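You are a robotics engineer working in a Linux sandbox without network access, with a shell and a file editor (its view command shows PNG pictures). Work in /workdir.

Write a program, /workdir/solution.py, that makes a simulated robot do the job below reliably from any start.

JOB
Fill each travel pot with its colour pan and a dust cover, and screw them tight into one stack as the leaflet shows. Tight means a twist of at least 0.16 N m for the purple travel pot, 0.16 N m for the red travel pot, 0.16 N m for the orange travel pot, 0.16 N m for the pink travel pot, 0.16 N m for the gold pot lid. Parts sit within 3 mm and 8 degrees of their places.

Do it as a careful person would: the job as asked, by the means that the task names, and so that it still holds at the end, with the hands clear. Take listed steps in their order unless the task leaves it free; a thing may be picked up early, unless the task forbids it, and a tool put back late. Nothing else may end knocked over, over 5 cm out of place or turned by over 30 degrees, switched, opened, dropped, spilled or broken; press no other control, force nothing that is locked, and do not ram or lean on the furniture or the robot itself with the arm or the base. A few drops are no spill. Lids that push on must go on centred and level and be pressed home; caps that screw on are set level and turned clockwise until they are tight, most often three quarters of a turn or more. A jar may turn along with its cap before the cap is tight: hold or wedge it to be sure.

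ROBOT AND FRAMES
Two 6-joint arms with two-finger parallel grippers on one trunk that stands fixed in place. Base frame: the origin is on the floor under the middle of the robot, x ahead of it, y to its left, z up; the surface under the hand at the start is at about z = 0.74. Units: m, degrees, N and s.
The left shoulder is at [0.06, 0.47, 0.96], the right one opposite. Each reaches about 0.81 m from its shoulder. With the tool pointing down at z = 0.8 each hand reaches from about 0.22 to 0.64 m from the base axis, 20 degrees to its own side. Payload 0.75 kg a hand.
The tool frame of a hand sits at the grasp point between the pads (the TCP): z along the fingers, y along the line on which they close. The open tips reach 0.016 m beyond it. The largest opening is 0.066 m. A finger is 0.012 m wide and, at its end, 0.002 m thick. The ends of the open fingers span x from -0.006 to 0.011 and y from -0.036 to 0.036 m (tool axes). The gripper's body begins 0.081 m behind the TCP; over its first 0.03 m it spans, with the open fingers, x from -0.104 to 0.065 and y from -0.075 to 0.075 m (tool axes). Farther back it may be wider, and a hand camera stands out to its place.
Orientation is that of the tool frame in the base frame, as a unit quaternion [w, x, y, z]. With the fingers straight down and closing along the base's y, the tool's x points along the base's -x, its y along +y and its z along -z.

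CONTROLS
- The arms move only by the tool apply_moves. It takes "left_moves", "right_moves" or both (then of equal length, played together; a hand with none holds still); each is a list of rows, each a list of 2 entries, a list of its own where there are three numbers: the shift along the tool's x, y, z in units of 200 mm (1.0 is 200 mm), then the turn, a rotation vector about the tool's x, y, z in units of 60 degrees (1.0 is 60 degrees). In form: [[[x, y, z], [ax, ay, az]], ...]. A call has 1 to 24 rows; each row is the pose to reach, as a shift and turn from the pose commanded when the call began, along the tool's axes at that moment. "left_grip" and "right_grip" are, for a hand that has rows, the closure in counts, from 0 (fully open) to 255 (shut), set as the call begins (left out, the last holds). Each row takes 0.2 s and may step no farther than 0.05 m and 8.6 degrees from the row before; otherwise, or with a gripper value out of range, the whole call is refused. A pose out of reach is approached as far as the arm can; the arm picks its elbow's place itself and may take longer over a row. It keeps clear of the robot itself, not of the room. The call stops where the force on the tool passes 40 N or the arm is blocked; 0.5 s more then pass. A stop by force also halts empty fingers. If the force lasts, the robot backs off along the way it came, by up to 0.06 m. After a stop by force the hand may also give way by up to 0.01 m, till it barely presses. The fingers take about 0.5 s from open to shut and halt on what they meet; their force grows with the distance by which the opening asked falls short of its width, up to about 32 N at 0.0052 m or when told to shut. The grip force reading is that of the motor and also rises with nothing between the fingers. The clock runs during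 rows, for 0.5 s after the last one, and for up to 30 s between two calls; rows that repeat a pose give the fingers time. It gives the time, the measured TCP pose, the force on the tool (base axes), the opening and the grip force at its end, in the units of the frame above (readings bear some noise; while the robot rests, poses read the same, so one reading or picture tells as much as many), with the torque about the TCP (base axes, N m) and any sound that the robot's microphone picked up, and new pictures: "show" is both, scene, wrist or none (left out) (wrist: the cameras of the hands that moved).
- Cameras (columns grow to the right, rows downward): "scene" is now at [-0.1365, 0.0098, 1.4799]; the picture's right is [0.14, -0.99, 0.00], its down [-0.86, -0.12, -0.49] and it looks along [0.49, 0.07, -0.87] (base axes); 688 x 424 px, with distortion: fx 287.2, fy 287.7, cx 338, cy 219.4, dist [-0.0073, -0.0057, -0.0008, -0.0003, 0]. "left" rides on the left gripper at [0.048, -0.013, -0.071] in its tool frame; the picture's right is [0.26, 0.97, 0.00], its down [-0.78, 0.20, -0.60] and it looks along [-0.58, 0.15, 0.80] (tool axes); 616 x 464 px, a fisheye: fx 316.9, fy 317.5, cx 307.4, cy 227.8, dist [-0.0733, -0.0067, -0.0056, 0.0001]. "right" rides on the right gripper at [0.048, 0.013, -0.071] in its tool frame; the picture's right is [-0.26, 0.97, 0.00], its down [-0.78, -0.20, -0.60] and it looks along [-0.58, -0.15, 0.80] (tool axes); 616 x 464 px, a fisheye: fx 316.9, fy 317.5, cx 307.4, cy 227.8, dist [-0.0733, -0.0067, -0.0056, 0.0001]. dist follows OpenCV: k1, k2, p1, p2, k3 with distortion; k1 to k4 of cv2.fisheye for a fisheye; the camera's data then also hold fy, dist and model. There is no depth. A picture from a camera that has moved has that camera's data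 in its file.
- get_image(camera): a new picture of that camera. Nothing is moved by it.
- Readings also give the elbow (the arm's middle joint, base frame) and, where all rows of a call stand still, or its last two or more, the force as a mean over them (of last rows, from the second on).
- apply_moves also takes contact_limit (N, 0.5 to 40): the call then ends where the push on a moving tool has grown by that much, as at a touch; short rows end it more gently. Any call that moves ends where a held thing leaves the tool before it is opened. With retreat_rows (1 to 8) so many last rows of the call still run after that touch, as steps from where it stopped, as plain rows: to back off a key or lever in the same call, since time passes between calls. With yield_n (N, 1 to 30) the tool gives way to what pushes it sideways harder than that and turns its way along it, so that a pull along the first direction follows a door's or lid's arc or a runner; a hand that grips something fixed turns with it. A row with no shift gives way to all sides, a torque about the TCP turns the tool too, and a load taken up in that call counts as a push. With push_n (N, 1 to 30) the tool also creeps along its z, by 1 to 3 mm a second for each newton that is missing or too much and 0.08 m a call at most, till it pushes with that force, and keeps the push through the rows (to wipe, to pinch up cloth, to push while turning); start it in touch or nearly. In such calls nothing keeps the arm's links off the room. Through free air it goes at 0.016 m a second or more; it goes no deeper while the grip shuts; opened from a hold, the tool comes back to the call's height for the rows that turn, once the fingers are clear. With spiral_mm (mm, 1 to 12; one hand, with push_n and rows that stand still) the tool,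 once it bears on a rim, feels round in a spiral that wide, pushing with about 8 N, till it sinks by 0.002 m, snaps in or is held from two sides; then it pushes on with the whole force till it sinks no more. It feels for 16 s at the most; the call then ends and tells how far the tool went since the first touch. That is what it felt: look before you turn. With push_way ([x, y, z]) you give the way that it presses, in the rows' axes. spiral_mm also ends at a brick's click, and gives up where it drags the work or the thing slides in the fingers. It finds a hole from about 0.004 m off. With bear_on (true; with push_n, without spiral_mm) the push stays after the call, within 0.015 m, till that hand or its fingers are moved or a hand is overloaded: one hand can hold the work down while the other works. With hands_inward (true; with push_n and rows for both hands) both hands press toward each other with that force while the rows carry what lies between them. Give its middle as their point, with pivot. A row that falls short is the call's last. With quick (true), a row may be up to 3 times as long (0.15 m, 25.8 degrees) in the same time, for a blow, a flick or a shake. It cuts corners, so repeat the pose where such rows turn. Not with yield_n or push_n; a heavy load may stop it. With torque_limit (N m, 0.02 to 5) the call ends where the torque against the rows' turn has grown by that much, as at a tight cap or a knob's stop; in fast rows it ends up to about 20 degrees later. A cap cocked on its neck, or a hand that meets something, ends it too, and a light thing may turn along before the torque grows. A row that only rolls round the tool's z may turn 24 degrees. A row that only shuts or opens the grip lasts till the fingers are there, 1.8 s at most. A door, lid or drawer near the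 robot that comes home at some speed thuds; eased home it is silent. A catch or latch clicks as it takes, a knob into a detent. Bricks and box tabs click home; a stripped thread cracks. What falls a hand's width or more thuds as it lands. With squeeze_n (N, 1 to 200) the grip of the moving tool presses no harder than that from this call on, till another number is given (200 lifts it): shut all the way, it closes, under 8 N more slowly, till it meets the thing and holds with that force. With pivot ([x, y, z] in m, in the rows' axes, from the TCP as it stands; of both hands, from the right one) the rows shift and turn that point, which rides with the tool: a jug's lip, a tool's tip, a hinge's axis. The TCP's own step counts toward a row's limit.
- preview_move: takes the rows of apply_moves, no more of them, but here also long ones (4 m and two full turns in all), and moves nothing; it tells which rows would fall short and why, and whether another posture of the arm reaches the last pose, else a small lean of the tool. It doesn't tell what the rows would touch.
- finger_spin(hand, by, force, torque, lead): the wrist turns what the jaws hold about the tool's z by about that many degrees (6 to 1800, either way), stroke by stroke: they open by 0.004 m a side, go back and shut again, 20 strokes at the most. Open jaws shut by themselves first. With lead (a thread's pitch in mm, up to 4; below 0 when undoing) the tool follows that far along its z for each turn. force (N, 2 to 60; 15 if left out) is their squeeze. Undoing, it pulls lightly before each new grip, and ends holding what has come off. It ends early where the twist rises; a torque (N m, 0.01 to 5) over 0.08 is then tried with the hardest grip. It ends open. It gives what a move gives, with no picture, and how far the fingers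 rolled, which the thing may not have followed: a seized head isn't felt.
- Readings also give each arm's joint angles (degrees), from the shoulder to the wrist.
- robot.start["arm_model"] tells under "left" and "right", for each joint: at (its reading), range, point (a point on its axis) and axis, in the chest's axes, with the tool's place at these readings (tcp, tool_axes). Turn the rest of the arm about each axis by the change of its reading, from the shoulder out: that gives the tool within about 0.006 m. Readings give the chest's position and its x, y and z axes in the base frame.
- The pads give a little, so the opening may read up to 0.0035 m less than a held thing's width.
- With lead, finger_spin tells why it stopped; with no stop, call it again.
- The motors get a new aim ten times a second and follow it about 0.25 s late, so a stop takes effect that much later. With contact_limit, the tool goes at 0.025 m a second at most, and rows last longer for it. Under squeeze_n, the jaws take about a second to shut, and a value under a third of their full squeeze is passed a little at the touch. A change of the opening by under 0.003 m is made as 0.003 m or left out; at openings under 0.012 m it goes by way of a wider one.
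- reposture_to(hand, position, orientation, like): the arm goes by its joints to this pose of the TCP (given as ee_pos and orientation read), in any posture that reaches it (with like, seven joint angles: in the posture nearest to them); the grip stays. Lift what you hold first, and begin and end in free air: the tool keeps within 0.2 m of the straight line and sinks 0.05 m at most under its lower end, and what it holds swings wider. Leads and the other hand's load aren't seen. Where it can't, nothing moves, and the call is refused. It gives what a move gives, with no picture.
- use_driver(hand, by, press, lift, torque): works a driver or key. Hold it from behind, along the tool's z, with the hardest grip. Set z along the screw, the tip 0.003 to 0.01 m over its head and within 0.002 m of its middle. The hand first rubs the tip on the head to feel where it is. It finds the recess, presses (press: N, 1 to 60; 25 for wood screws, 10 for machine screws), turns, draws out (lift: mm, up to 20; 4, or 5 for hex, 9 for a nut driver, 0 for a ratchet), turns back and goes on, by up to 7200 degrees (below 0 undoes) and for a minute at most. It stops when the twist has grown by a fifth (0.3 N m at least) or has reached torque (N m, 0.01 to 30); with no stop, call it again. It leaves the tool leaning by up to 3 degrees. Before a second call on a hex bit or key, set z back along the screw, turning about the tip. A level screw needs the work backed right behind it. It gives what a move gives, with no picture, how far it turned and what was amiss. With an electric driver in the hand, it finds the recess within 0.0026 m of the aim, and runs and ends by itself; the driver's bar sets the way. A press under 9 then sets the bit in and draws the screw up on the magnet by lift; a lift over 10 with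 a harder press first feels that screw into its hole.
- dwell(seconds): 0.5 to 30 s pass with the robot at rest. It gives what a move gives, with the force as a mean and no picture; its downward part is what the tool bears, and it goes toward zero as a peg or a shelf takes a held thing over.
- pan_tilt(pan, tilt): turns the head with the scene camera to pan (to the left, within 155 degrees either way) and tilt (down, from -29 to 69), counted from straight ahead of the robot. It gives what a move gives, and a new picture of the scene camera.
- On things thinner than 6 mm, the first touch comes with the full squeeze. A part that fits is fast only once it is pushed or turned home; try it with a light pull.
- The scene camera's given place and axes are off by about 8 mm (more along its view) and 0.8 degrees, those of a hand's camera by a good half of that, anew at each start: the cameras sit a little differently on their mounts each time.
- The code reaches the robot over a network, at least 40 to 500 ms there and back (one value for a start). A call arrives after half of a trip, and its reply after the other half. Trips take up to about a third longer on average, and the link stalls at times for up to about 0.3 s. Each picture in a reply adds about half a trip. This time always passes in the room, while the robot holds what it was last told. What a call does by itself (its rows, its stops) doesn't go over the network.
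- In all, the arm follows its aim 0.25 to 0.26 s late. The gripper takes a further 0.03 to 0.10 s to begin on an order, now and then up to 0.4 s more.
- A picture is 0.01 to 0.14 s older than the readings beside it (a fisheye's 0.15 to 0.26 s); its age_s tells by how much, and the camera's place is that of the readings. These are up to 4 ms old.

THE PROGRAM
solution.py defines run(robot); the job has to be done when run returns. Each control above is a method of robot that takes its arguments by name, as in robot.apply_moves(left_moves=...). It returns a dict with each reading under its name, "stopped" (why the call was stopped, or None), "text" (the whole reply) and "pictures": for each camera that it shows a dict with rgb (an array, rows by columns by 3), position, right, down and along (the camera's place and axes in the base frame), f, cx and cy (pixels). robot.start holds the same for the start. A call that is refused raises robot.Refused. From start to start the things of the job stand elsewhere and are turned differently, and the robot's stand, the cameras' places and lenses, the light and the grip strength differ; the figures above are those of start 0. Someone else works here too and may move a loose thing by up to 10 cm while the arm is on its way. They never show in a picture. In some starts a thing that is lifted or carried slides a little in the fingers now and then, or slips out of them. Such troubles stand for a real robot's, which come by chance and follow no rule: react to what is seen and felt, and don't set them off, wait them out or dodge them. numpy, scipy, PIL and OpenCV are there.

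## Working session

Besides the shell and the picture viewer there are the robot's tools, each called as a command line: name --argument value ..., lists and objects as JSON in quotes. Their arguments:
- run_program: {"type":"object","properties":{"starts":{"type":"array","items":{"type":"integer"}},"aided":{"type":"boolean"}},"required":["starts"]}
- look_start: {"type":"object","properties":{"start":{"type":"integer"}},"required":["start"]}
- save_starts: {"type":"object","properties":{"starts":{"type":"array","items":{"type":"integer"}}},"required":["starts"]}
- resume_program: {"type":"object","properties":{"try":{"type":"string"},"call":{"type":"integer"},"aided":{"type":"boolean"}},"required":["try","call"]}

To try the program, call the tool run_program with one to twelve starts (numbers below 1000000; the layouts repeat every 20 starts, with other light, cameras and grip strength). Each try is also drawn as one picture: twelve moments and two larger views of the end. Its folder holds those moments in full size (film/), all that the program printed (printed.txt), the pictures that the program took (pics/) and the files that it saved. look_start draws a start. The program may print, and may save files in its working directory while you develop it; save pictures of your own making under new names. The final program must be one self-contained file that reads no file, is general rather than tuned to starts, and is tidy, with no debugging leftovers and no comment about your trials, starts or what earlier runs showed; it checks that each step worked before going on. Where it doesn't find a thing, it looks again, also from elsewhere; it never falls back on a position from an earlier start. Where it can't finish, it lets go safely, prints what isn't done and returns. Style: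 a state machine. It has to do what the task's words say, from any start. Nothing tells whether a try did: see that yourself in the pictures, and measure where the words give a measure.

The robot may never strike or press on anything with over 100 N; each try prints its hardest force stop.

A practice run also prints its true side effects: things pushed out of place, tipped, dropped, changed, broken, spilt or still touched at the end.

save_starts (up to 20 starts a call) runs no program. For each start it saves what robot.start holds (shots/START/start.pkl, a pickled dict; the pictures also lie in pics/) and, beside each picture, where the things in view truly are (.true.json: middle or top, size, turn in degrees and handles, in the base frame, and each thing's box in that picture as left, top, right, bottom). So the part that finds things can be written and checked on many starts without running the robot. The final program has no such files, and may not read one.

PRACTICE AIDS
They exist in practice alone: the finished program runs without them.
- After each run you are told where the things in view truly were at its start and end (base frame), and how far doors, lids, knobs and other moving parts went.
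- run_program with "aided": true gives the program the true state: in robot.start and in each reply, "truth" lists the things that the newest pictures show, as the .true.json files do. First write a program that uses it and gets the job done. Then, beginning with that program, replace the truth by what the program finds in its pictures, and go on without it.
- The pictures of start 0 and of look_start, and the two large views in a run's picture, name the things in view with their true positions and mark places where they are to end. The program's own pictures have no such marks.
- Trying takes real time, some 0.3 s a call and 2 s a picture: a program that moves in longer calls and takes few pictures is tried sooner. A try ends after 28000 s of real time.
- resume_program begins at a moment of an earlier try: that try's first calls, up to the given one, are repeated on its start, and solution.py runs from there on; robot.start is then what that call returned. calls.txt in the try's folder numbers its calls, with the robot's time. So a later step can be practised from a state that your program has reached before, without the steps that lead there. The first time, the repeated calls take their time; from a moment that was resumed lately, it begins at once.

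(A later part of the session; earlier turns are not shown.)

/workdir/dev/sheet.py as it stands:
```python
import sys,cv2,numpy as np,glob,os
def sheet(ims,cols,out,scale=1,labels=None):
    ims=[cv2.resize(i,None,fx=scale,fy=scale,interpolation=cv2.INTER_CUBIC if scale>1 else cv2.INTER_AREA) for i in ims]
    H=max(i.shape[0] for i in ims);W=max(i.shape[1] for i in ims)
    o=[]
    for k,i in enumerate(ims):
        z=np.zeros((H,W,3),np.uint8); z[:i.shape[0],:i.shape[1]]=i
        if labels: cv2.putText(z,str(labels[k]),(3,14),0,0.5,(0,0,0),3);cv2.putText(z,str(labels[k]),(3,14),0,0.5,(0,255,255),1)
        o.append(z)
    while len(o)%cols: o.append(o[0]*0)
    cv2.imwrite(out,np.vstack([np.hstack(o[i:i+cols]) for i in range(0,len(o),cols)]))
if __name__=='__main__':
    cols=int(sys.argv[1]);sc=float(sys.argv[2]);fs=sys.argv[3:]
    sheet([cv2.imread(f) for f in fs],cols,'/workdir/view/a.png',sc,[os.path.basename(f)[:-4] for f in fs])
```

run_program --starts '[400,401,402,403,404,405,406,407,408,409,410,411]'

```text
start 400: the program ran to its end; ended at 977 s after 512 calls; force stops 0; side effects: none; picture: runs/035_start400/film.png
truly, at the start (base frame, m): black balm pot middle [0.536, -0.113, 0.756], turned 122.0 degrees; purple colour pan middle [0.371, -0.239, 0.745], turned 27.0 degrees; dust cover middle [0.278, -0.208, 0.745], turned 70.0 degrees; red colour pan middle [0.516, 0.042, 0.745], turned 69.0 degrees; dust cover middle [0.503, -0.248, 0.745], turned -5.0 degrees; orange colour pan middle [0.329, -0.125, 0.745], turned -118.0 degrees; dust cover middle [0.435, -0.111, 0.745], turned -30.0 degrees; pink colour pan middle [0.427, 0.035, 0.745], turned -9.0 degrees; dust cover middle [0.403, 0.196, 0.745], turned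 148.0 degrees; purple travel pot middle [0.486, 0.112, 0.756], turned -15.0 degrees; red travel pot middle [0.312, 0.094, 0.756], turned -107.0 degrees; orange travel pot middle [0.31, 0.181, 0.756], turned -164.0 degrees; pink travel pot middle [0.586, 0.163, 0.756], turned -74.0 degrees; gold pot lid middle [0.336, -0.047, 0.746], turned -76.0 degrees; micellar water bottle middle [0.328, -0.37, 0.791], turned -90.0 degrees; white bottle cap middle [0.398, -0.37, 0.749], turned -90.0 degrees
truly, at the end (base frame, m): black balm pot middle [0.449, -0.122, 0.756], turned 124.0 degrees; dust cover middle [0.448, -0.122, 0.867], turned -11.0 degrees; purple travel pot middle [0.449, -0.122, 0.781], turned -105.0 degrees; red travel pot middle [0.449, -0.122, 0.806], turned -137.0 degrees; orange travel pot middle [0.449, -0.122, 0.831], turned -130.0 degrees; pink travel pot middle [0.449, -0.122, 0.857], turned -15.0 degrees; gold pot lid middle [0.449, -0.122, 0.872], turned 126.0 degrees; micellar water bottle middle [0.328, -0.37, 0.791], turned -90.0 degrees; white bottle cap middle [0.398, -0.37, 0.749], turned -90.0 degrees; cotton pad jar middle [0.478, -0.365, 0.773], turned -90.0 degrees; bamboo caddy middle [0.428, -0.525, 0.756], turned -90.0 degrees; toss basket middle [0.508, 0.485, 0.768], turned -90.0 degrees; bamboo jar lid middle [0.568, -0.36, 0.747], turned -90.0 degrees; purple lip cream middle [0.463, 0.67, 0.773], turned -88.0 degrees; face brush middle [0.623, -0.46, 0.787], turned -90.0 degrees
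The stack is filled and tight.

start 401: the program ran to its end; ended at 967 s after 456 calls; force stops 0; side effects: none; picture: runs/035_start401/film.png
truly, at the start (base frame, m): black balm pot middle [0.333, -0.113, 0.756], turned 122.0 degrees; purple colour pan middle [0.607, 0.036, 0.745], turned -15.0 degrees; dust cover middle [0.66, -0.095, 0.745], turned 35.0 degrees; red colour pan middle [0.345, 0.083, 0.745], turned -161.0 degrees; dust cover middle [0.568, -0.051, 0.745], turned -90.0 degrees; orange colour pan middle [0.552, -0.13, 0.745], turned -5.0 degrees; dust cover middle [0.376, -0.342, 0.745], turned -83.0 degrees; pink colour pan middle [0.454, -0.279, 0.745], turned 142.0 degrees; dust cover middle [0.344, -0.257, 0.745], turned 16.0 degrees; purple travel pot middle [0.475, -0.154, 0.756], turned -106.0 degrees; red travel pot middle [0.359, 0.001, 0.756], turned 175.0 degrees; orange travel pot middle [0.63, -0.189, 0.756], turned -85.0 degrees; pink travel pot middle [0.447, 0.069, 0.756], turned 173.0 degrees; gold pot lid middle [0.449, -0.073, 0.746], turned -124.0 degrees; micellar water bottle middle [0.378, -0.47, 0.791], turned -90.0 degrees; white bottle cap middle [0.448, -0.47, 0.749], turned -90.0 degrees
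truly, at the end (base frame, m): black balm pot middle [0.331, -0.14, 0.756], turned 34.0 degrees; pink colour pan middle [0.331, -0.141, 0.856], turned 140.0 degrees; purple travel pot middle [0.331, -0.14, 0.781], turned 155.0 degrees; red travel pot middle [0.331, -0.14, 0.806], turned 57.0 degrees; orange travel pot middle [0.331, -0.14, 0.831], turned -165.0 degrees; pink travel pot middle [0.331, -0.14, 0.857], turned 53.0 degrees; gold pot lid middle [0.331, -0.14, 0.872], turned -175.0 degrees; micellar water bottle middle [0.378, -0.47, 0.791], turned -90.0 degrees; white bottle cap middle [0.448, -0.47, 0.749], turned -90.0 degrees; pink lip cream middle [0.513, 0.505, 0.773], turned -98.0 degrees; cotton pad jar middle [0.528, -0.465, 0.773], turned -90.0 degrees; toss basket middle [0.558, 0.385, 0.768], turned -90.0 degrees; purple lip cream middle [0.513, 0.57, 0.773], turned -88.0 degrees; brown lip cream middle [0.588, 0.505, 0.789], turned -83.0 degrees; bamboo caddy middle [0.478, -0.625, 0.756], turned -90.0 degrees; orange lip cream middle [0.588, 0.57, 0.789], turned -93.0 degrees
Trouble after 1 of 13 steps: the purple pan is not where it was
The stack is filled and tight.

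start 402: the program ran to its end; ended at 1175 s after 500 calls; force stops 0; side effects: none; picture: runs/035_start402/film.png
truly, at the start (base frame, m): black balm pot middle [0.527, -0.206, 0.756], turned 162.0 degrees; purple colour pan middle [0.48, 0.056, 0.745], turned 74.0 degrees; dust cover middle [0.416, 0.056, 0.745], turned 34.0 degrees; red colour pan middle [0.304, 0.079, 0.745], turned 124.0 degrees; dust cover middle [0.571, -0.033, 0.745], turned -93.0 degrees; orange colour pan middle [0.363, -0.186, 0.745], turned 141.0 degrees; dust cover middle [0.364, -0.264, 0.745], turned -1.0 degrees; pink colour pan middle [0.48, -0.081, 0.745], turned 73.0 degrees; dust cover middle [0.486, -0.012, 0.745], turned 145.0 degrees; purple travel pot middle [0.346, -0.089, 0.756], turned -2.0 degrees; red travel pot middle [0.471, 0.219, 0.756], turned -118.0 degrees; orange travel pot middle [0.568, 0.17, 0.756], turned -58.0 degrees; pink travel pot middle [0.37, 0.207, 0.756], turned 70.0 degrees; gold pot lid middle [0.462, 0.132, 0.746], turned -130.0 degrees; micellar water bottle middle [0.328, -0.32, 0.791], turned -90.0 degrees; white bottle cap middle [0.398, -0.32, 0.749], turned -90.0 degrees
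truly, at the end (base frame, m): black balm pot middle [0.331, 0.208, 0.756], turned 173.0 degrees; purple travel pot middle [0.331, 0.208, 0.781], turned -73.0 degrees; red travel pot middle [0.331, 0.208, 0.806], turned 139.0 degrees; orange travel pot middle [0.331, 0.208, 0.831], turned -135.0 degrees; pink travel pot middle [0.331, 0.208, 0.857], turned 14.0 degrees; gold pot lid middle [0.331, 0.208, 0.872], turned -175.0 degrees; micellar water bottle middle [0.328, -0.32, 0.791], turned -90.0 degrees; white bottle cap middle [0.398, -0.32, 0.749], turned -90.0 degrees; bamboo caddy middle [0.428, -0.475, 0.756], turned -90.0 degrees; cotton pad jar middle [0.478, -0.315, 0.773], turned -90.0 degrees; toss basket middle [0.508, 0.535, 0.768], turned -90.0 degrees; bamboo jar lid middle [0.568, -0.31, 0.747], turned -90.0 degrees; face brush middle [0.623, -0.41, 0.787], turned -90.0 degrees
The stack is filled and tight.

start 403: the program ran to its end; ended at 903 s after 447 calls; force stops 0; side effects: none; picture: runs/035_start403/film.png
truly, at the start (base frame, m): black balm pot middle [0.492, -0.104, 0.756], turned -143.0 degrees; purple colour pan middle [0.606, -0.157, 0.745], turned 73.0 degrees; dust cover middle [0.58, -0.336, 0.745], turned -105.0 degrees; red colour pan middle [0.506, -0.354, 0.745], turned -25.0 degrees; dust cover middle [0.392, -0.396, 0.745], turned 26.0 degrees; orange colour pan middle [0.505, -0.204, 0.745], turned -151.0 degrees; dust cover middle [0.404, 0.02, 0.745], turned 11.0 degrees; pink colour pan middle [0.317, -0.165, 0.745], turned -23.0 degrees; dust cover middle [0.481, -0.286, 0.745], turned 149.0 degrees; purple travel pot middle [0.397, -0.133, 0.756], turned 12.0 degrees; red travel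 pot middle [0.588, -0.022, 0.756], turned 122.0 degrees; orange travel pot middle [0.376, 0.09, 0.756], turned -80.0 degrees; pink travel pot middle [0.336, -0.019, 0.756], turned -1.0 degrees; gold pot lid middle [0.553, 0.062, 0.746], turned 9.0 degrees; micellar water bottle middle [0.378, -0.47, 0.791], turned -90.0 degrees; white bottle cap middle [0.448, -0.47, 0.749], turned -90.0 degrees
truly, at the end (base frame, m): black balm pot middle [0.457, -0.086, 0.756], turned 174.0 degrees; purple travel pot middle [0.457, -0.086, 0.781], turned -66.0 degrees; red travel pot middle [0.457, -0.086, 0.806], turned 136.0 degrees; orange travel pot middle [0.457, -0.086, 0.831], turned -28.0 degrees; pink travel pot middle [0.457, -0.086, 0.857], turned -101.0 degrees; gold pot lid middle [0.457, -0.086, 0.872], turned -100.0 degrees; micellar water bottle middle [0.378, -0.47, 0.791], turned -90.0 degrees; white bottle cap middle [0.448, -0.47, 0.749], turned -90.0 degrees; cotton pad jar middle [0.528, -0.465, 0.773], turned -90.0 degrees; pink lip cream middle [0.513, 0.505, 0.773], turned -98.0 degrees; toss basket middle [0.558, 0.385, 0.768], turned -90.0 degrees; purple lip cream middle [0.513, 0.57, 0.773], turned -88.0 degrees; brown lip cream middle [0.588, 0.505, 0.789], turned -83.0 degrees; bamboo caddy middle [0.478, -0.625, 0.756], turned -90.0 degrees; orange lip cream middle [0.588, 0.57, 0.789], turned -93.0 degrees
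The stack is filled and tight.

start 404: the program ran to its end; ended at 1082 s after 483 calls; force stops 0; side effects: none; picture: runs/035_start404/film.png
truly, at the start (base frame, m): black balm pot middle [0.491, -0.159, 0.756], turned 6.0 degrees; purple colour pan middle [0.356, -0.276, 0.745], turned 111.0 degrees; dust cover middle [0.471, -0.064, 0.745], turned -139.0 degrees; red colour pan middle [0.342, 0.077, 0.745], turned 115.0 degrees; dust cover middle [0.371, -0.071, 0.745], turned 166.0 degrees; orange colour pan middle [0.401, 0.166, 0.745], turned 105.0 degrees; dust cover middle [0.561, -0.126, 0.745], turned 149.0 degrees; pink colour pan middle [0.304, -0.15, 0.745], turned -99.0 degrees; dust cover middle [0.376, -0.175, 0.745], turned 67.0 degrees; purple travel pot middle [0.319, 0.189, 0.756], turned 2.0 degrees; red travel pot middle [0.471, 0.088, 0.756], turned -134.0 degrees; orange travel pot middle [0.579, 0.012, 0.756], turned 72.0 degrees; pink travel pot middle [0.583, 0.133, 0.756], turned 144.0 degrees; gold pot lid middle [0.504, 0.183, 0.746], turned -8.0 degrees; micellar water bottle middle [0.328, -0.37, 0.791], turned -90.0 degrees; white bottle cap middle [0.398, -0.37, 0.749], turned -90.0 degrees
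truly, at the end (base frame, m): black balm pot middle [0.38, -0.05, 0.756], turned -145.0 degrees; purple travel pot middle [0.38, -0.05, 0.781], turned 98.0 degrees; red travel pot middle [0.38, -0.05, 0.806], turned 40.0 degrees; orange travel pot middle [0.38, -0.05, 0.831], turned -3.0 degrees; pink travel pot middle [0.38, -0.05, 0.857], turned -43.0 degrees; gold pot lid middle [0.38, -0.05, 0.872], turned 121.0 degrees; micellar water bottle middle [0.328, -0.37, 0.791], turned -90.0 degrees; white bottle cap middle [0.398, -0.37, 0.749], turned -90.0 degrees; cotton pad jar middle [0.478, -0.365, 0.773], turned -90.0 degrees; bamboo caddy middle [0.428, -0.525, 0.756], turned -90.0 degrees; toss basket middle [0.508, 0.485, 0.768], turned -90.0 degrees; pink lip cream middle [0.463, 0.605, 0.773], turned -98.0 degrees; bamboo jar lid middle [0.568, -0.36, 0.747], turned -90.0 degrees; brown lip cream middle [0.538, 0.605, 0.789], turned -83.0 degrees; purple lip cream middle [0.463, 0.67, 0.773], turned -88.0 degrees; face brush middle [0.623, -0.46, 0.787], turned -90.0 degrees
Trouble after 4 of 13 steps: the red pan is not where it was
The stack is filled and tight.

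start 405: the program ran to its end; ended at 1920 s after 536 calls; force stops 0; side effects: none; picture: runs/035_start405/film.png
truly, at the start (base frame, m): black balm pot middle [0.514, -0.066, 0.756], turned 19.0 degrees; purple colour pan middle [0.609, -0.292, 0.745], turned -166.0 degrees; dust cover middle [0.357, -0.004, 0.745], turned 12.0 degrees; red colour pan middle [0.406, -0.253, 0.745], turned 143.0 degrees; dust cover middle [0.498, -0.287, 0.745], turned 130.0 degrees; orange colour pan middle [0.327, -0.347, 0.745], turned -113.0 degrees; dust cover middle [0.628, -0.136, 0.745], turned 68.0 degrees; pink colour pan middle [0.487, -0.215, 0.745], turned -109.0 degrees; dust cover middle [0.338, -0.098, 0.745], turned -47.0 degrees; purple travel pot middle [0.332, 0.064, 0.756], turned -98.0 degrees; red travel pot middle [0.53, 0.096, 0.756], turned -75.0 degrees; orange travel pot middle [0.415, -0.166, 0.756], turned -21.0 degrees; pink travel pot middle [0.573, 0.02, 0.756], turned 2.0 degrees; gold pot lid middle [0.433, 0.062, 0.746], turned 93.0 degrees; micellar water bottle middle [0.378, -0.47, 0.791], turned -90.0 degrees; white bottle cap middle [0.448, -0.47, 0.749], turned -90.0 degrees
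truly, at the end (base frame, m): black balm pot middle [0.525, -0.151, 0.765], turned -145.0 degrees; purple colour pan middle [0.609, -0.292, 0.745], turned -166.0 degrees; dust cover middle [0.357, -0.004, 0.745], turned 12.0 degrees; red colour pan middle [0.406, -0.253, 0.745], turned 143.0 degrees; dust cover middle [0.498, -0.287, 0.745], turned 130.0 degrees; orange colour pan middle [0.327, -0.347, 0.745], turned -113.0 degrees; dust cover middle [0.628, -0.136, 0.745], turned 68.0 degrees; pink colour pan middle [0.487, -0.215, 0.745], turned -109.0 degrees; dust cover middle [0.338, -0.098, 0.745], turned -47.0 degrees; purple travel pot middle [0.539, -0.172, 0.765], turned 35.0 degrees; red travel pot middle [0.53, 0.096, 0.756], turned -75.0 degrees; orange travel pot middle [0.415, -0.166, 0.756], turned -21.0 degrees; pink travel pot middle [0.573, 0.02, 0.756], turned 2.0 degrees; gold pot lid middle [0.433, 0.062, 0.746], turned 93.0 degrees; micellar water bottle middle [0.378, -0.47, 0.791], turned -90.0 degrees; white bottle cap middle [0.448, -0.47, 0.749], turned -90.0 degrees
Trouble after 0 of 13 steps: stopped in row 2 (right hand): the held thing left the tool; the commanded pose is now the measured one
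Trouble after 0 of 13 steps: the stack is not found
Trouble after 0 of 13 steps: the stack is not found
Trouble after 0 of 13 steps: the stack is not found
Trouble after 0 of 13 steps: the stack is not found
Trouble after 0 of 13 steps: the stack is not found
Trouble after 0 of 13 steps: the stack is not found
Trouble after 0 of 13 steps: the stack is not found
Trouble after 0 of 13 steps: the stack is not found
Trouble after 0 of 13 steps: the stack is not found
Trouble after 0 of 13 steps: the stack is not found
Trouble after 0 of 13 steps: the stack is not found
Trouble after 0 of 13 steps: the stack is not found
Trouble after 0 of 13 steps: the stack is not found
Trouble after 0 of 13 steps: too many tries
Not done: purple pot, purple pan, cover, red pot, red pan, cover, orange pot, orange pan, cover, pink pot, pink pan, cover, lid

start 406: the program ran to its end; ended at 1024 s after 444 calls; force stops 0; side effects: none; picture: runs/035_start406/film.png
truly, at the start (base frame, m): black balm pot middle [0.349, 0.034, 0.756], turned 28.0 degrees; purple colour pan middle [0.422, -0.055, 0.745], turned 53.0 degrees; dust cover middle [0.412, -0.146, 0.745], turned -176.0 degrees; red colour pan middle [0.356, -0.055, 0.745], turned 4.0 degrees; dust cover middle [0.277, 0.115, 0.745], turned -16.0 degrees; orange colour pan middle [0.592, 0.071, 0.745], turned -89.0 degrees; dust cover middle [0.473, 0.087, 0.745], turned -162.0 degrees; pink colour pan middle [0.482, -0.168, 0.745], turned -116.0 degrees; dust cover middle [0.325, -0.136, 0.745], turned 107.0 degrees; purple travel pot middle [0.399, 0.143, 0.756], turned 86.0 degrees; red travel pot middle [0.497, 0.169, 0.756], turned -33.0 degrees; orange travel pot middle [0.31, 0.196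, 0.756], turned -34.0 degrees; pink travel pot middle [0.298, 0.29, 0.756], turned -95.0 degrees; gold pot lid middle [0.517, -0.013, 0.746], turned -142.0 degrees; toss basket middle [0.508, 0.535, 0.768], turned -90.0 degrees; micellar water bottle middle [0.328, -0.32, 0.791], turned -90.0 degrees
truly, at the end (base frame, m): black balm pot middle [0.367, 0.069, 0.756], turned -148.0 degrees; purple travel pot middle [0.367, 0.069, 0.781], turned -132.0 degrees; red travel pot middle [0.367, 0.069, 0.806], turned -158.0 degrees; orange travel pot middle [0.367, 0.069, 0.831], turned -139.0 degrees; pink travel pot middle [0.367, 0.069, 0.857], turned -168.0 degrees; gold pot lid middle [0.367, 0.069, 0.872], turned -138.0 degrees; micellar water bottle middle [0.328, -0.32, 0.791], turned -90.0 degrees; white bottle cap middle [0.398, -0.32, 0.749], turned -90.0 degrees; bamboo caddy middle [0.428, -0.475, 0.756], turned -90.0 degrees; cotton pad jar middle [0.478, -0.315, 0.773], turned -90.0 degrees; toss basket middle [0.508, 0.535, 0.768], turned -90.0 degrees; pink lip cream middle [0.463, 0.655, 0.773], turned -98.0 degrees; bamboo jar lid middle [0.568, -0.31, 0.747], turned -90.0 degrees; face brush middle [0.623, -0.41, 0.787], turned -90.0 degrees
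The stack is filled and tight.

start 407: the program ran to its end; ended at 867 s after 295 calls; force stops 0; side effects: none; picture: runs/035_start407/film.png
truly, at the start (base frame, m): black balm pot middle [0.56, -0.201, 0.756], turned 18.0 degrees; purple colour pan middle [0.32, -0.055, 0.745], turned 93.0 degrees; dust cover middle [0.43, -0.078, 0.745], turned 81.0 degrees; red colour pan middle [0.304, -0.137, 0.745], turned 69.0 degrees; dust cover middle [0.372, 0.045, 0.745], turned 9.0 degrees; orange colour pan middle [0.401, -0.196, 0.745], turned 131.0 degrees; dust cover middle [0.312, -0.297, 0.745], turned -166.0 degrees; pink colour pan middle [0.567, -0.076, 0.745], turned 133.0 degrees; dust cover middle [0.468, -0.174, 0.745], turned -36.0 degrees; purple travel pot middle [0.416, 0.123, 0.756], turned -9.0 degrees; red travel pot middle [0.539, 0.134, 0.756], turned 8.0 degrees; orange travel pot middle [0.581, 0.06, 0.756], turned -103.0 degrees; pink travel pot middle [0.294, 0.087, 0.756], turned 130.0 degrees; gold pot lid middle [0.45, 0.022, 0.746], turned -82.0 degrees; cotton pad jar middle [0.478, -0.415, 0.773], turned -90.0 degrees; micellar water bottle middle [0.328, -0.42, 0.791], turned -90.0 degrees
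truly, at the end (base frame, m): black balm pot middle [0.419, -0.074, 0.756], turned 37.0 degrees; purple colour pan middle [0.32, -0.055, 0.745], turned 93.0 degrees; dust cover middle [0.491, -0.246, 0.745], turned 57.0 degrees; red colour pan middle [0.304, -0.137, 0.745], turned 69.0 degrees; dust cover middle [0.372, 0.045, 0.745], turned 9.0 degrees; orange colour pan middle [0.401, -0.196, 0.745], turned 131.0 degrees; dust cover middle [0.312, -0.297, 0.745], turned -166.0 degrees; pink colour pan middle [0.567, -0.076, 0.745], turned 133.0 degrees; dust cover middle [0.468, -0.174, 0.745], turned -36.0 degrees; purple travel pot middle [0.321, -0.215, 0.756], turned -37.0 degrees; red travel pot middle [0.539, 0.134, 0.756], turned 8.0 degrees; orange travel pot middle [0.581, 0.06, 0.756], turned -103.0 degrees; pink travel pot middle [0.294, 0.087, 0.756], turned 130.0 degrees; gold pot lid middle [0.45, 0.022, 0.746], turned -82.0 degrees; micellar water bottle middle [0.328, -0.42, 0.791], turned -90.0 degrees; white bottle cap middle [0.398, -0.42, 0.749], turned -90.0 degrees
Trouble after 0 of 13 steps: no proper hold
Trouble after 0 of 13 steps: the purple pot has slid in the fingers
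Trouble after 0 of 13 steps: the purple pot has slid in the fingers
Trouble after 0 of 13 steps: the purple pot has slid in the fingers
Trouble after 0 of 13 steps: the purple pot has slid in the fingers
Trouble after 0 of 13 steps: the purple pot has slid in the fingers
Trouble after 0 of 13 steps: the purple pot is not where it was
Trouble after 0 of 13 steps: the purple pot has slid in the fingers
Trouble after 0 of 13 steps: the purple pot has slid in the fingers
Trouble after 0 of 13 steps: too many tries
Not done: purple pot, purple pan, cover, red pot, red pan, cover, orange pot, orange pan, cover, pink pot, pink pan, cover, lid

start 408: the program ran to its end; ended at 957 s after 454 calls; force stops 0; side effects: none; picture: runs/035_start408/film.png
truly, at the start (base frame, m): black balm pot middle [0.41, -0.053, 0.756], turned 32.0 degrees; purple colour pan middle [0.423, -0.148, 0.745], turned 53.0 degrees; dust cover middle [0.547, -0.154, 0.745], turned 95.0 degrees; red colour pan middle [0.289, -0.237, 0.745], turned 3.0 degrees; dust cover middle [0.451, -0.262, 0.745], turned -98.0 degrees; orange colour pan middle [0.307, -0.036, 0.745], turned -106.0 degrees; dust cover middle [0.379, -0.283, 0.745], turned 93.0 degrees; pink colour pan middle [0.486, -0.073, 0.745], turned 67.0 degrees; dust cover middle [0.411, 0.044, 0.745], turned 12.0 degrees; purple travel pot middle [0.285, -0.123, 0.756], turned 97.0 degrees; red travel pot middle [0.576, 0.11, 0.756], turned 10.0 degrees; orange travel pot middle [0.453, 0.149, 0.756], turned -143.0 degrees; pink travel pot middle [0.573, -0.042, 0.756], turned -89.0 degrees; gold pot lid middle [0.3, 0.084, 0.746], turned 117.0 degrees; micellar water bottle middle [0.328, -0.37, 0.791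], turned -90.0 degrees; white bottle cap middle [0.398, -0.37, 0.749], turned -90.0 degrees
truly, at the end (base frame, m): black balm pot middle [0.384, -0.139, 0.756], turned -75.0 degrees; purple travel pot middle [0.384, -0.139, 0.781], turned -47.0 degrees; red travel pot middle [0.384, -0.139, 0.806], turned -133.0 degrees; orange travel pot middle [0.384, -0.139, 0.831], turned 40.0 degrees; pink travel pot middle [0.384, -0.139, 0.857], turned -152.0 degrees; gold pot lid middle [0.384, -0.139, 0.872], turned 43.0 degrees; micellar water bottle middle [0.328, -0.37, 0.791], turned -90.0 degrees; white bottle cap middle [0.398, -0.37, 0.749], turned -90.0 degrees; cotton pad jar middle [0.478, -0.365, 0.773], turned -90.0 degrees; bamboo caddy middle [0.428, -0.525, 0.756], turned -90.0 degrees; toss basket middle [0.508, 0.485, 0.768], turned -90.0 degrees; pink lip cream middle [0.463, 0.605, 0.773], turned -98.0 degrees; bamboo jar lid middle [0.568, -0.36, 0.747], turned -90.0 degrees; brown lip cream middle [0.538, 0.605, 0.789], turned -83.0 degrees; purple lip cream middle [0.463, 0.67, 0.773], turned -88.0 degrees; face brush middle [0.623, -0.46, 0.787], turned -90.0 degrees
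The stack is filled and tight.

start 409: the program ran to its end; ended at 977 s after 491 calls; force stops 0; side effects: none; picture: runs/035_start409/film.png
truly, at the start (base frame, m): black balm pot middle [0.5, 0.074, 0.756], turned 18.0 degrees; purple colour pan middle [0.728, -0.324, 0.745], turned 169.0 degrees; dust cover middle [0.641, -0.14, 0.745], turned -56.0 degrees; red colour pan middle [0.399, -0.202, 0.745], turned 164.0 degrees; dust cover middle [0.416, -0.033, 0.745], turned -137.0 degrees; orange colour pan middle [0.663, -0.278, 0.745], turned -22.0 degrees; dust cover middle [0.594, -0.035, 0.745], turned -179.0 degrees; pink colour pan middle [0.531, -0.282, 0.745], turned -162.0 degrees; dust cover middle [0.644, 0.075, 0.745], turned 165.0 degrees; purple travel pot middle [0.532, 0.182, 0.756], turned 133.0 degrees; red travel pot middle [0.562, -0.114, 0.756], turned 146.0 degrees; orange travel pot middle [0.466, -0.12, 0.756], turned 111.0 degrees; pink travel pot middle [0.403, 0.074, 0.756], turned -153.0 degrees; gold pot lid middle [0.375, -0.107, 0.746], turned 86.0 degrees; micellar water bottle middle [0.428, -0.42, 0.791], turned -90.0 degrees; toss basket middle [0.608, 0.435, 0.768], turned -90.0 degrees
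truly, at the end (base frame, m): black balm pot middle [0.384, -0.164, 0.756], turned 19.0 degrees; purple travel pot middle [0.384, -0.164, 0.781], turned 59.0 degrees; red travel pot middle [0.384, -0.164, 0.806], turned 97.0 degrees; orange travel pot middle [0.384, -0.164, 0.831], turned 61.0 degrees; pink travel pot middle [0.384, -0.164, 0.857], turned 147.0 degrees; gold pot lid middle [0.384, -0.164, 0.872], turned 47.0 degrees; micellar water bottle middle [0.428, -0.42, 0.791], turned -90.0 degrees; white bottle cap middle [0.498, -0.42, 0.749], turned -90.0 degrees; cotton pad jar middle [0.578, -0.415, 0.773], turned -90.0 degrees; pink lip cream middle [0.563, 0.555, 0.773], turned -98.0 degrees; toss basket middle [0.608, 0.435, 0.768], turned -90.0 degrees; bamboo caddy middle [0.528, -0.575, 0.756], turned -90.0 degrees
The stack is filled and tight.

start 410: the program ran to its end; ended at 917 s after 438 calls; force stops 0; side effects: none; picture: runs/035_start410/film.png
truly, at the start (base frame, m): black balm pot middle [0.459, 0.011, 0.756], turned -76.0 degrees; purple colour pan middle [0.555, 0.027, 0.745], turned 1.0 degrees; dust cover middle [0.516, -0.316, 0.745], turned 55.0 degrees; red colour pan middle [0.543, -0.055, 0.745], turned -125.0 degrees; dust cover middle [0.317, -0.257, 0.745], turned -105.0 degrees; orange colour pan middle [0.545, -0.135, 0.745], turned -149.0 degrees; dust cover middle [0.307, -0.054, 0.745], turned -28.0 degrees; pink colour pan middle [0.501, -0.197, 0.745], turned -77.0 degrees; dust cover middle [0.408, -0.067, 0.745], turned -131.0 degrees; purple travel pot middle [0.339, 0.122, 0.756], turned 132.0 degrees; red travel pot middle [0.472, 0.184, 0.756], turned 100.0 degrees; orange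 travel pot middle [0.401, -0.178, 0.756], turned 66.0 degrees; pink travel pot middle [0.629, 0.167, 0.756], turned 180.0 degrees; gold pot lid middle [0.309, -0.16, 0.746], turned -50.0 degrees; toss basket middle [0.508, 0.435, 0.768], turned -90.0 degrees
truly, at the end (base frame, m): black balm pot middle [0.41, -0.052, 0.756], turned 103.0 degrees; dust cover middle [0.411, -0.053, 0.867], turned 107.0 degrees; pink colour pan middle [0.41, -0.053, 0.856], turned -34.0 degrees; purple travel pot middle [0.41, -0.052, 0.781], turned -56.0 degrees; red travel pot middle [0.41, -0.052, 0.806], turned -96.0 degrees; orange travel pot middle [0.41, -0.052, 0.831], turned -24.0 degrees; pink travel pot middle [0.41, -0.052, 0.857], turned 46.0 degrees; gold pot lid middle [0.41, -0.052, 0.872], turned -106.0 degrees; micellar water bottle middle [0.328, -0.42, 0.791], turned -90.0 degrees; white bottle cap middle [0.398, -0.42, 0.749], turned -90.0 degrees; cotton pad jar middle [0.478, -0.415, 0.773], turned -90.0 degrees; toss basket middle [0.508, 0.435, 0.768], turned -90.0 degrees; pink lip cream middle [0.463, 0.555, 0.773], turned -98.0 degrees; bamboo caddy middle [0.428, -0.575, 0.756], turned -90.0 degrees; brown lip cream middle [0.538, 0.555, 0.789], turned -83.0 degrees; bamboo jar lid middle [0.568, -0.41, 0.747], turned -90.0 degrees
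The stack is filled and tight.

start 411: the program ran to its end; ended at 1036 s after 462 calls; force stops 0; side effects: none; picture: runs/035_start411/film.png
truly, at the start (base frame, m): black balm pot middle [0.611, -0.08, 0.756], turned 53.0 degrees; purple colour pan middle [0.447, -0.147, 0.745], turned -80.0 degrees; dust cover middle [0.595, 0.043, 0.745], turned 125.0 degrees; red colour pan middle [0.489, 0.054, 0.745], turned -95.0 degrees; dust cover middle [0.454, -0.214, 0.745], turned -136.0 degrees; orange colour pan middle [0.334, -0.081, 0.745], turned 141.0 degrees; dust cover middle [0.589, -0.186, 0.745], turned 27.0 degrees; pink colour pan middle [0.352, -0.273, 0.745], turned 73.0 degrees; dust cover middle [0.559, -0.268, 0.745], turned -178.0 degrees; purple travel pot middle [0.477, -0.301, 0.756], turned -169.0 degrees; red travel pot middle [0.393, 0.031, 0.756], turned -12.0 degrees; orange travel pot middle [0.477, -0.029, 0.756], turned -83.0 degrees; pink travel pot middle [0.373, 0.14, 0.756], turned -65.0 degrees; gold pot lid middle [0.472, 0.128, 0.746], turned 81.0 degrees; micellar water bottle middle [0.378, -0.42, 0.791], turned -90.0 degrees; white bottle cap middle [0.448, -0.42, 0.749], turned -90.0 degrees
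truly, at the end (base frame, m): black balm pot middle [0.339, -0.182, 0.756], turned 12.0 degrees; purple travel pot middle [0.339, -0.182, 0.781], turned 155.0 degrees; red travel pot middle [0.339, -0.182, 0.806], turned -87.0 degrees; orange travel pot middle [0.339, -0.182, 0.831], turned -135.0 degrees; pink travel pot middle [0.339, -0.182, 0.857], turned -135.0 degrees; gold pot lid middle [0.339, -0.182, 0.872], turned 12.0 degrees; micellar water bottle middle [0.378, -0.42, 0.791], turned -90.0 degrees; white bottle cap middle [0.448, -0.42, 0.749], turned -90.0 degrees; cotton pad jar middle [0.528, -0.415, 0.773], turned -90.0 degrees; pink lip cream middle [0.513, 0.555, 0.773], turned -98.0 degrees; toss basket middle [0.558, 0.435, 0.768], turned -90.0 degrees; bamboo caddy middle [0.478, -0.575, 0.756], turned -90.0 degrees; brown lip cream middle [0.588, 0.555, 0.789], turned -83.0 degrees
Trouble after 2 of 13 steps: the cover is not where it was
The stack is filled and tight.
```

```bash
cd /workdir && cp -r src src_v6 && ls runs/035_start405 runs/035_start405/film; ls runs/035_start405/pics | head -5; ls runs/035_start405/pics | wc -l; grep -n "left the tool" runs/035_start405/calls.txt | cut -c1-300; head -3 runs/035_start405/calls.txt | cut -c1-300
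```

```text
runs/035_start405:
calls.txt
film
film.png
pics
printed.txt
solution.py

runs/035_start405/film:
00_0s.png
01_66s.png
02_121s.png
03_191s.png
04_302s.png
05_471s.png
06_665s.png
07_864s.png
08_1067s.png
09_1323s.png
10_1631s.png
11_1920s.png
000_left.json
000_left.png
000_right.json
000_right.png
000_scene.json
532
1 2.2 s reposture_to
2 4.0 s reposture_to
3 7.0 s apply_moves
```

View /workdir/runs/035_start407/film.png

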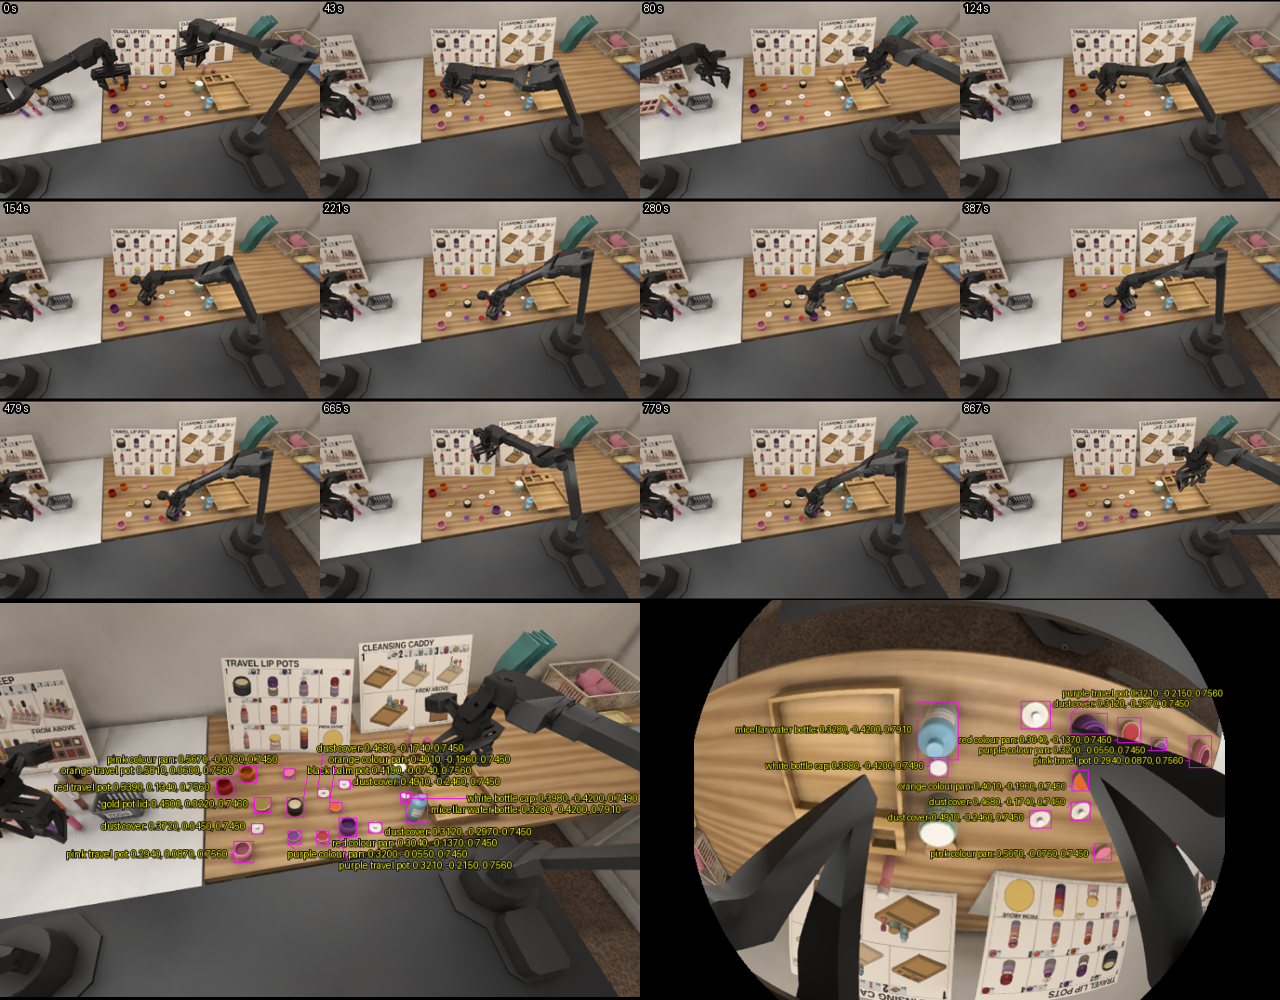

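```bash
cd /workdir && ls runs/035_start407/pics | grep png | tr '\n' ' ' | cut -c1-900; cat > dev/pp.py <<'EOF'
import sys,cv2,glob
sys.path.insert(0,'dev')
from sheet import sheet
fs=[f for k in sys.argv[3:] for f in sorted(glob.glob(f'runs/{sys.argv[1]}/pics/{int(k):03d}_*.png'))]
sc=float(sys.argv[2])
sheet([cv2.resize(cv2.imread(f),(int(616*sc),int(464*sc)),interpolation=cv2.INTER_AREA) for f in fs],int(1850/(616*sc)),'view/a.png',1,[f.split('/')[-1] for f in fs])
EOF
python3 dev/pp.py 035_start407 0.6 $(seq 13 27); cat runs/035_start407/pics/020_right.json | head -30
```

```text
000_left.png 000_right.png 000_scene.png 003_left.png 005_left.png 006_left.png 007_left.png 010_left.png 013_right.png 015_right.png 016_right.png 017_right.png 020_right.png 022_right.png 033_left.png 034_left.png 036_left.png 037_left.png 040_left.png 043_right.png 045_right.png 046_right.png 047_right.png 050_right.png 052_right.png 060_right.png 066_right.png 073_right.png 080_left.png 088_left.png 094_right.png 100_right.png 105_right.png 110_right.png 112_left.png 114_left.png 115_left.png 116_left.png 119_left.png 121_right.png 122_right.png 123_right.png 125_right.png 127_right.png 128_right.png 134_right.png 139_right.png 143_right.png 146_left.png 147_left.png 148_left.png 149_left.png 152_left.png 154_right.png 155_right.png 156_right.png 158_right.png 160_right.png 161_right.png 167_right.png 172_right.png 176_right.png 178_left.png 179_left.png 181_left.png 182_left.png 184
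{"position": [0.3134, 0.0121, 0.9802], "right": [0.8412, 0.5407, 0.0023], "down": [0.4337, -0.6773, 0.5944], "along": [0.323, -0.499, -0.8042], "f": 316.9, "cx": 307.4, "cy": 227.8, "fy": 317.5, "dist": [-0.0733, -0.0067, -0.0056, 0.0001], "model": "fisheye", "age_s": 0.175}
```

View /workdir/view/a.png

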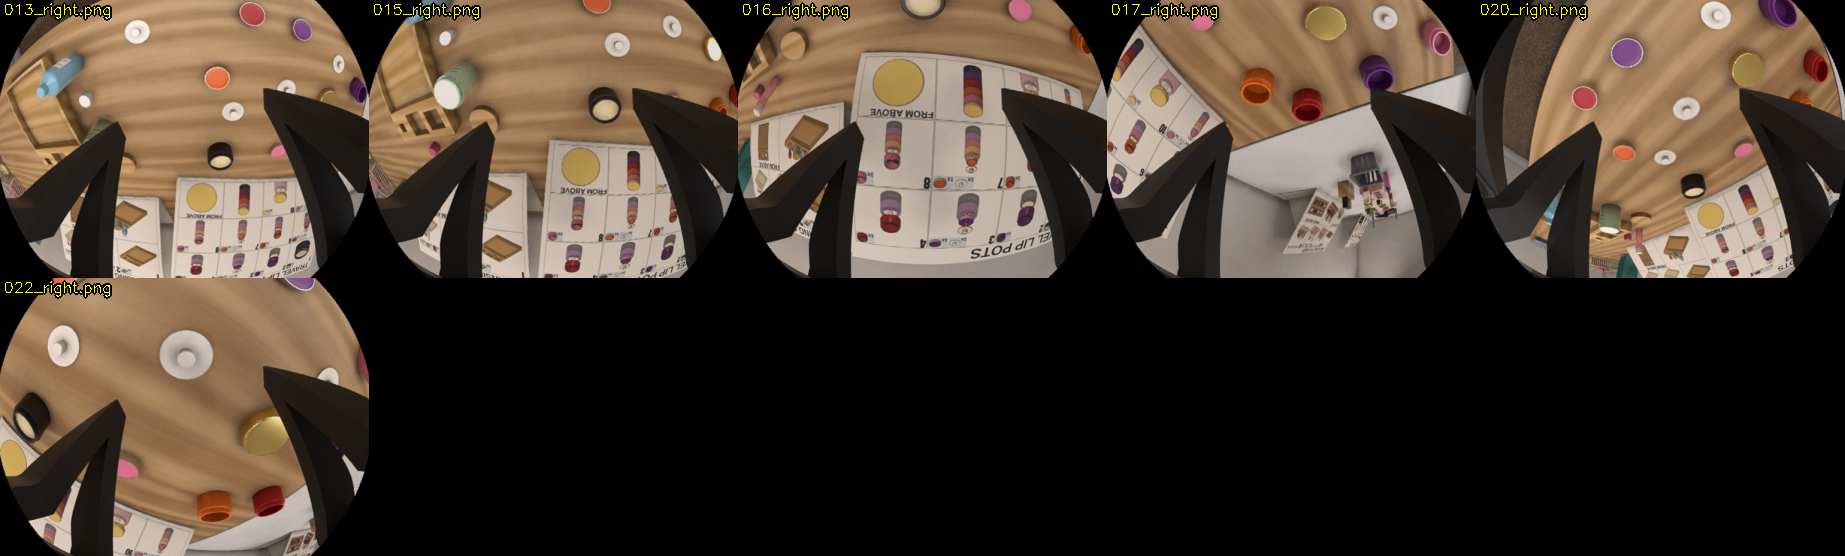

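```bash
cd /workdir; ls; wc -l src/*; ls runs | tail -20; cat runs/035_start407/printed.txt; cat runs/035_start405/printed.txt
```

```text
dev
mk.sh
pics
runs
shots
solution.py
src
src_v0
src_v1
src_v2
src_v3
src_v4
src_v5
src_v6
start0
view
  304 src/a_arm.py
  329 src/b_view.py
  221 src/c_bench.py
  566 src/d_job.py
 1420 total
034_start202
034_start206
034_start315
034_start319
034_start321
034_start372
034_start379
034_start390
035_start400
035_start401
035_start402
035_start403
035_start404
035_start405
035_start406
035_start407
035_start408
035_start409
035_start410
035_start411
Trouble after 0 of 13 steps: no proper hold
Trouble after 0 of 13 steps: the purple pot has slid in the fingers
Trouble after 0 of 13 steps: the purple pot has slid in the fingers
Trouble after 0 of 13 steps: the purple pot has slid in the fingers
Trouble after 0 of 13 steps: the purple pot has slid in the fingers
Trouble after 0 of 13 steps: the purple pot has slid in the fingers
Trouble after 0 of 13 steps: the purple pot is not where it was
Trouble after 0 of 13 steps: the purple pot has slid in the fingers
Trouble after 0 of 13 steps: the purple pot has slid in the fingers
Trouble after 0 of 13 steps: too many tries
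Not done: purple pot, purple pan, cover, red pot, red pan, cover, orange pot, orange pan, cover, pink pot, pink pan, cover, lid
Trouble after 0 of 13 steps: stopped in row 2 (right hand): the held thing left the tool; the commanded pose is now the measured one
Trouble after 0 of 13 steps: the stack is not found
Trouble after 0 of 13 steps: the stack is not found
Trouble after 0 of 13 steps: the stack is not found
Trouble after 0 of 13 steps: the stack is not found
Trouble after 0 of 13 steps: the stack is not found
Trouble after 0 of 13 steps: the stack is not found
Trouble after 0 of 13 steps: the stack is not found
Trouble after 0 of 13 steps: the stack is not found
Trouble after 0 of 13 steps: the stack is not found
Trouble after 0 of 13 steps: the stack is not found
Trouble after 0 of 13 steps: the stack is not found
Trouble after 0 of 13 steps: the stack is not found
Trouble after 0 of 13 steps: the stack is not found
Trouble after 0 of 13 steps: too many tries
Not done: purple pot, purple pan, cover, red pot, red pan, cover, orange pot, orange pan, cover, pink pot, pink pan, cover, lid
```

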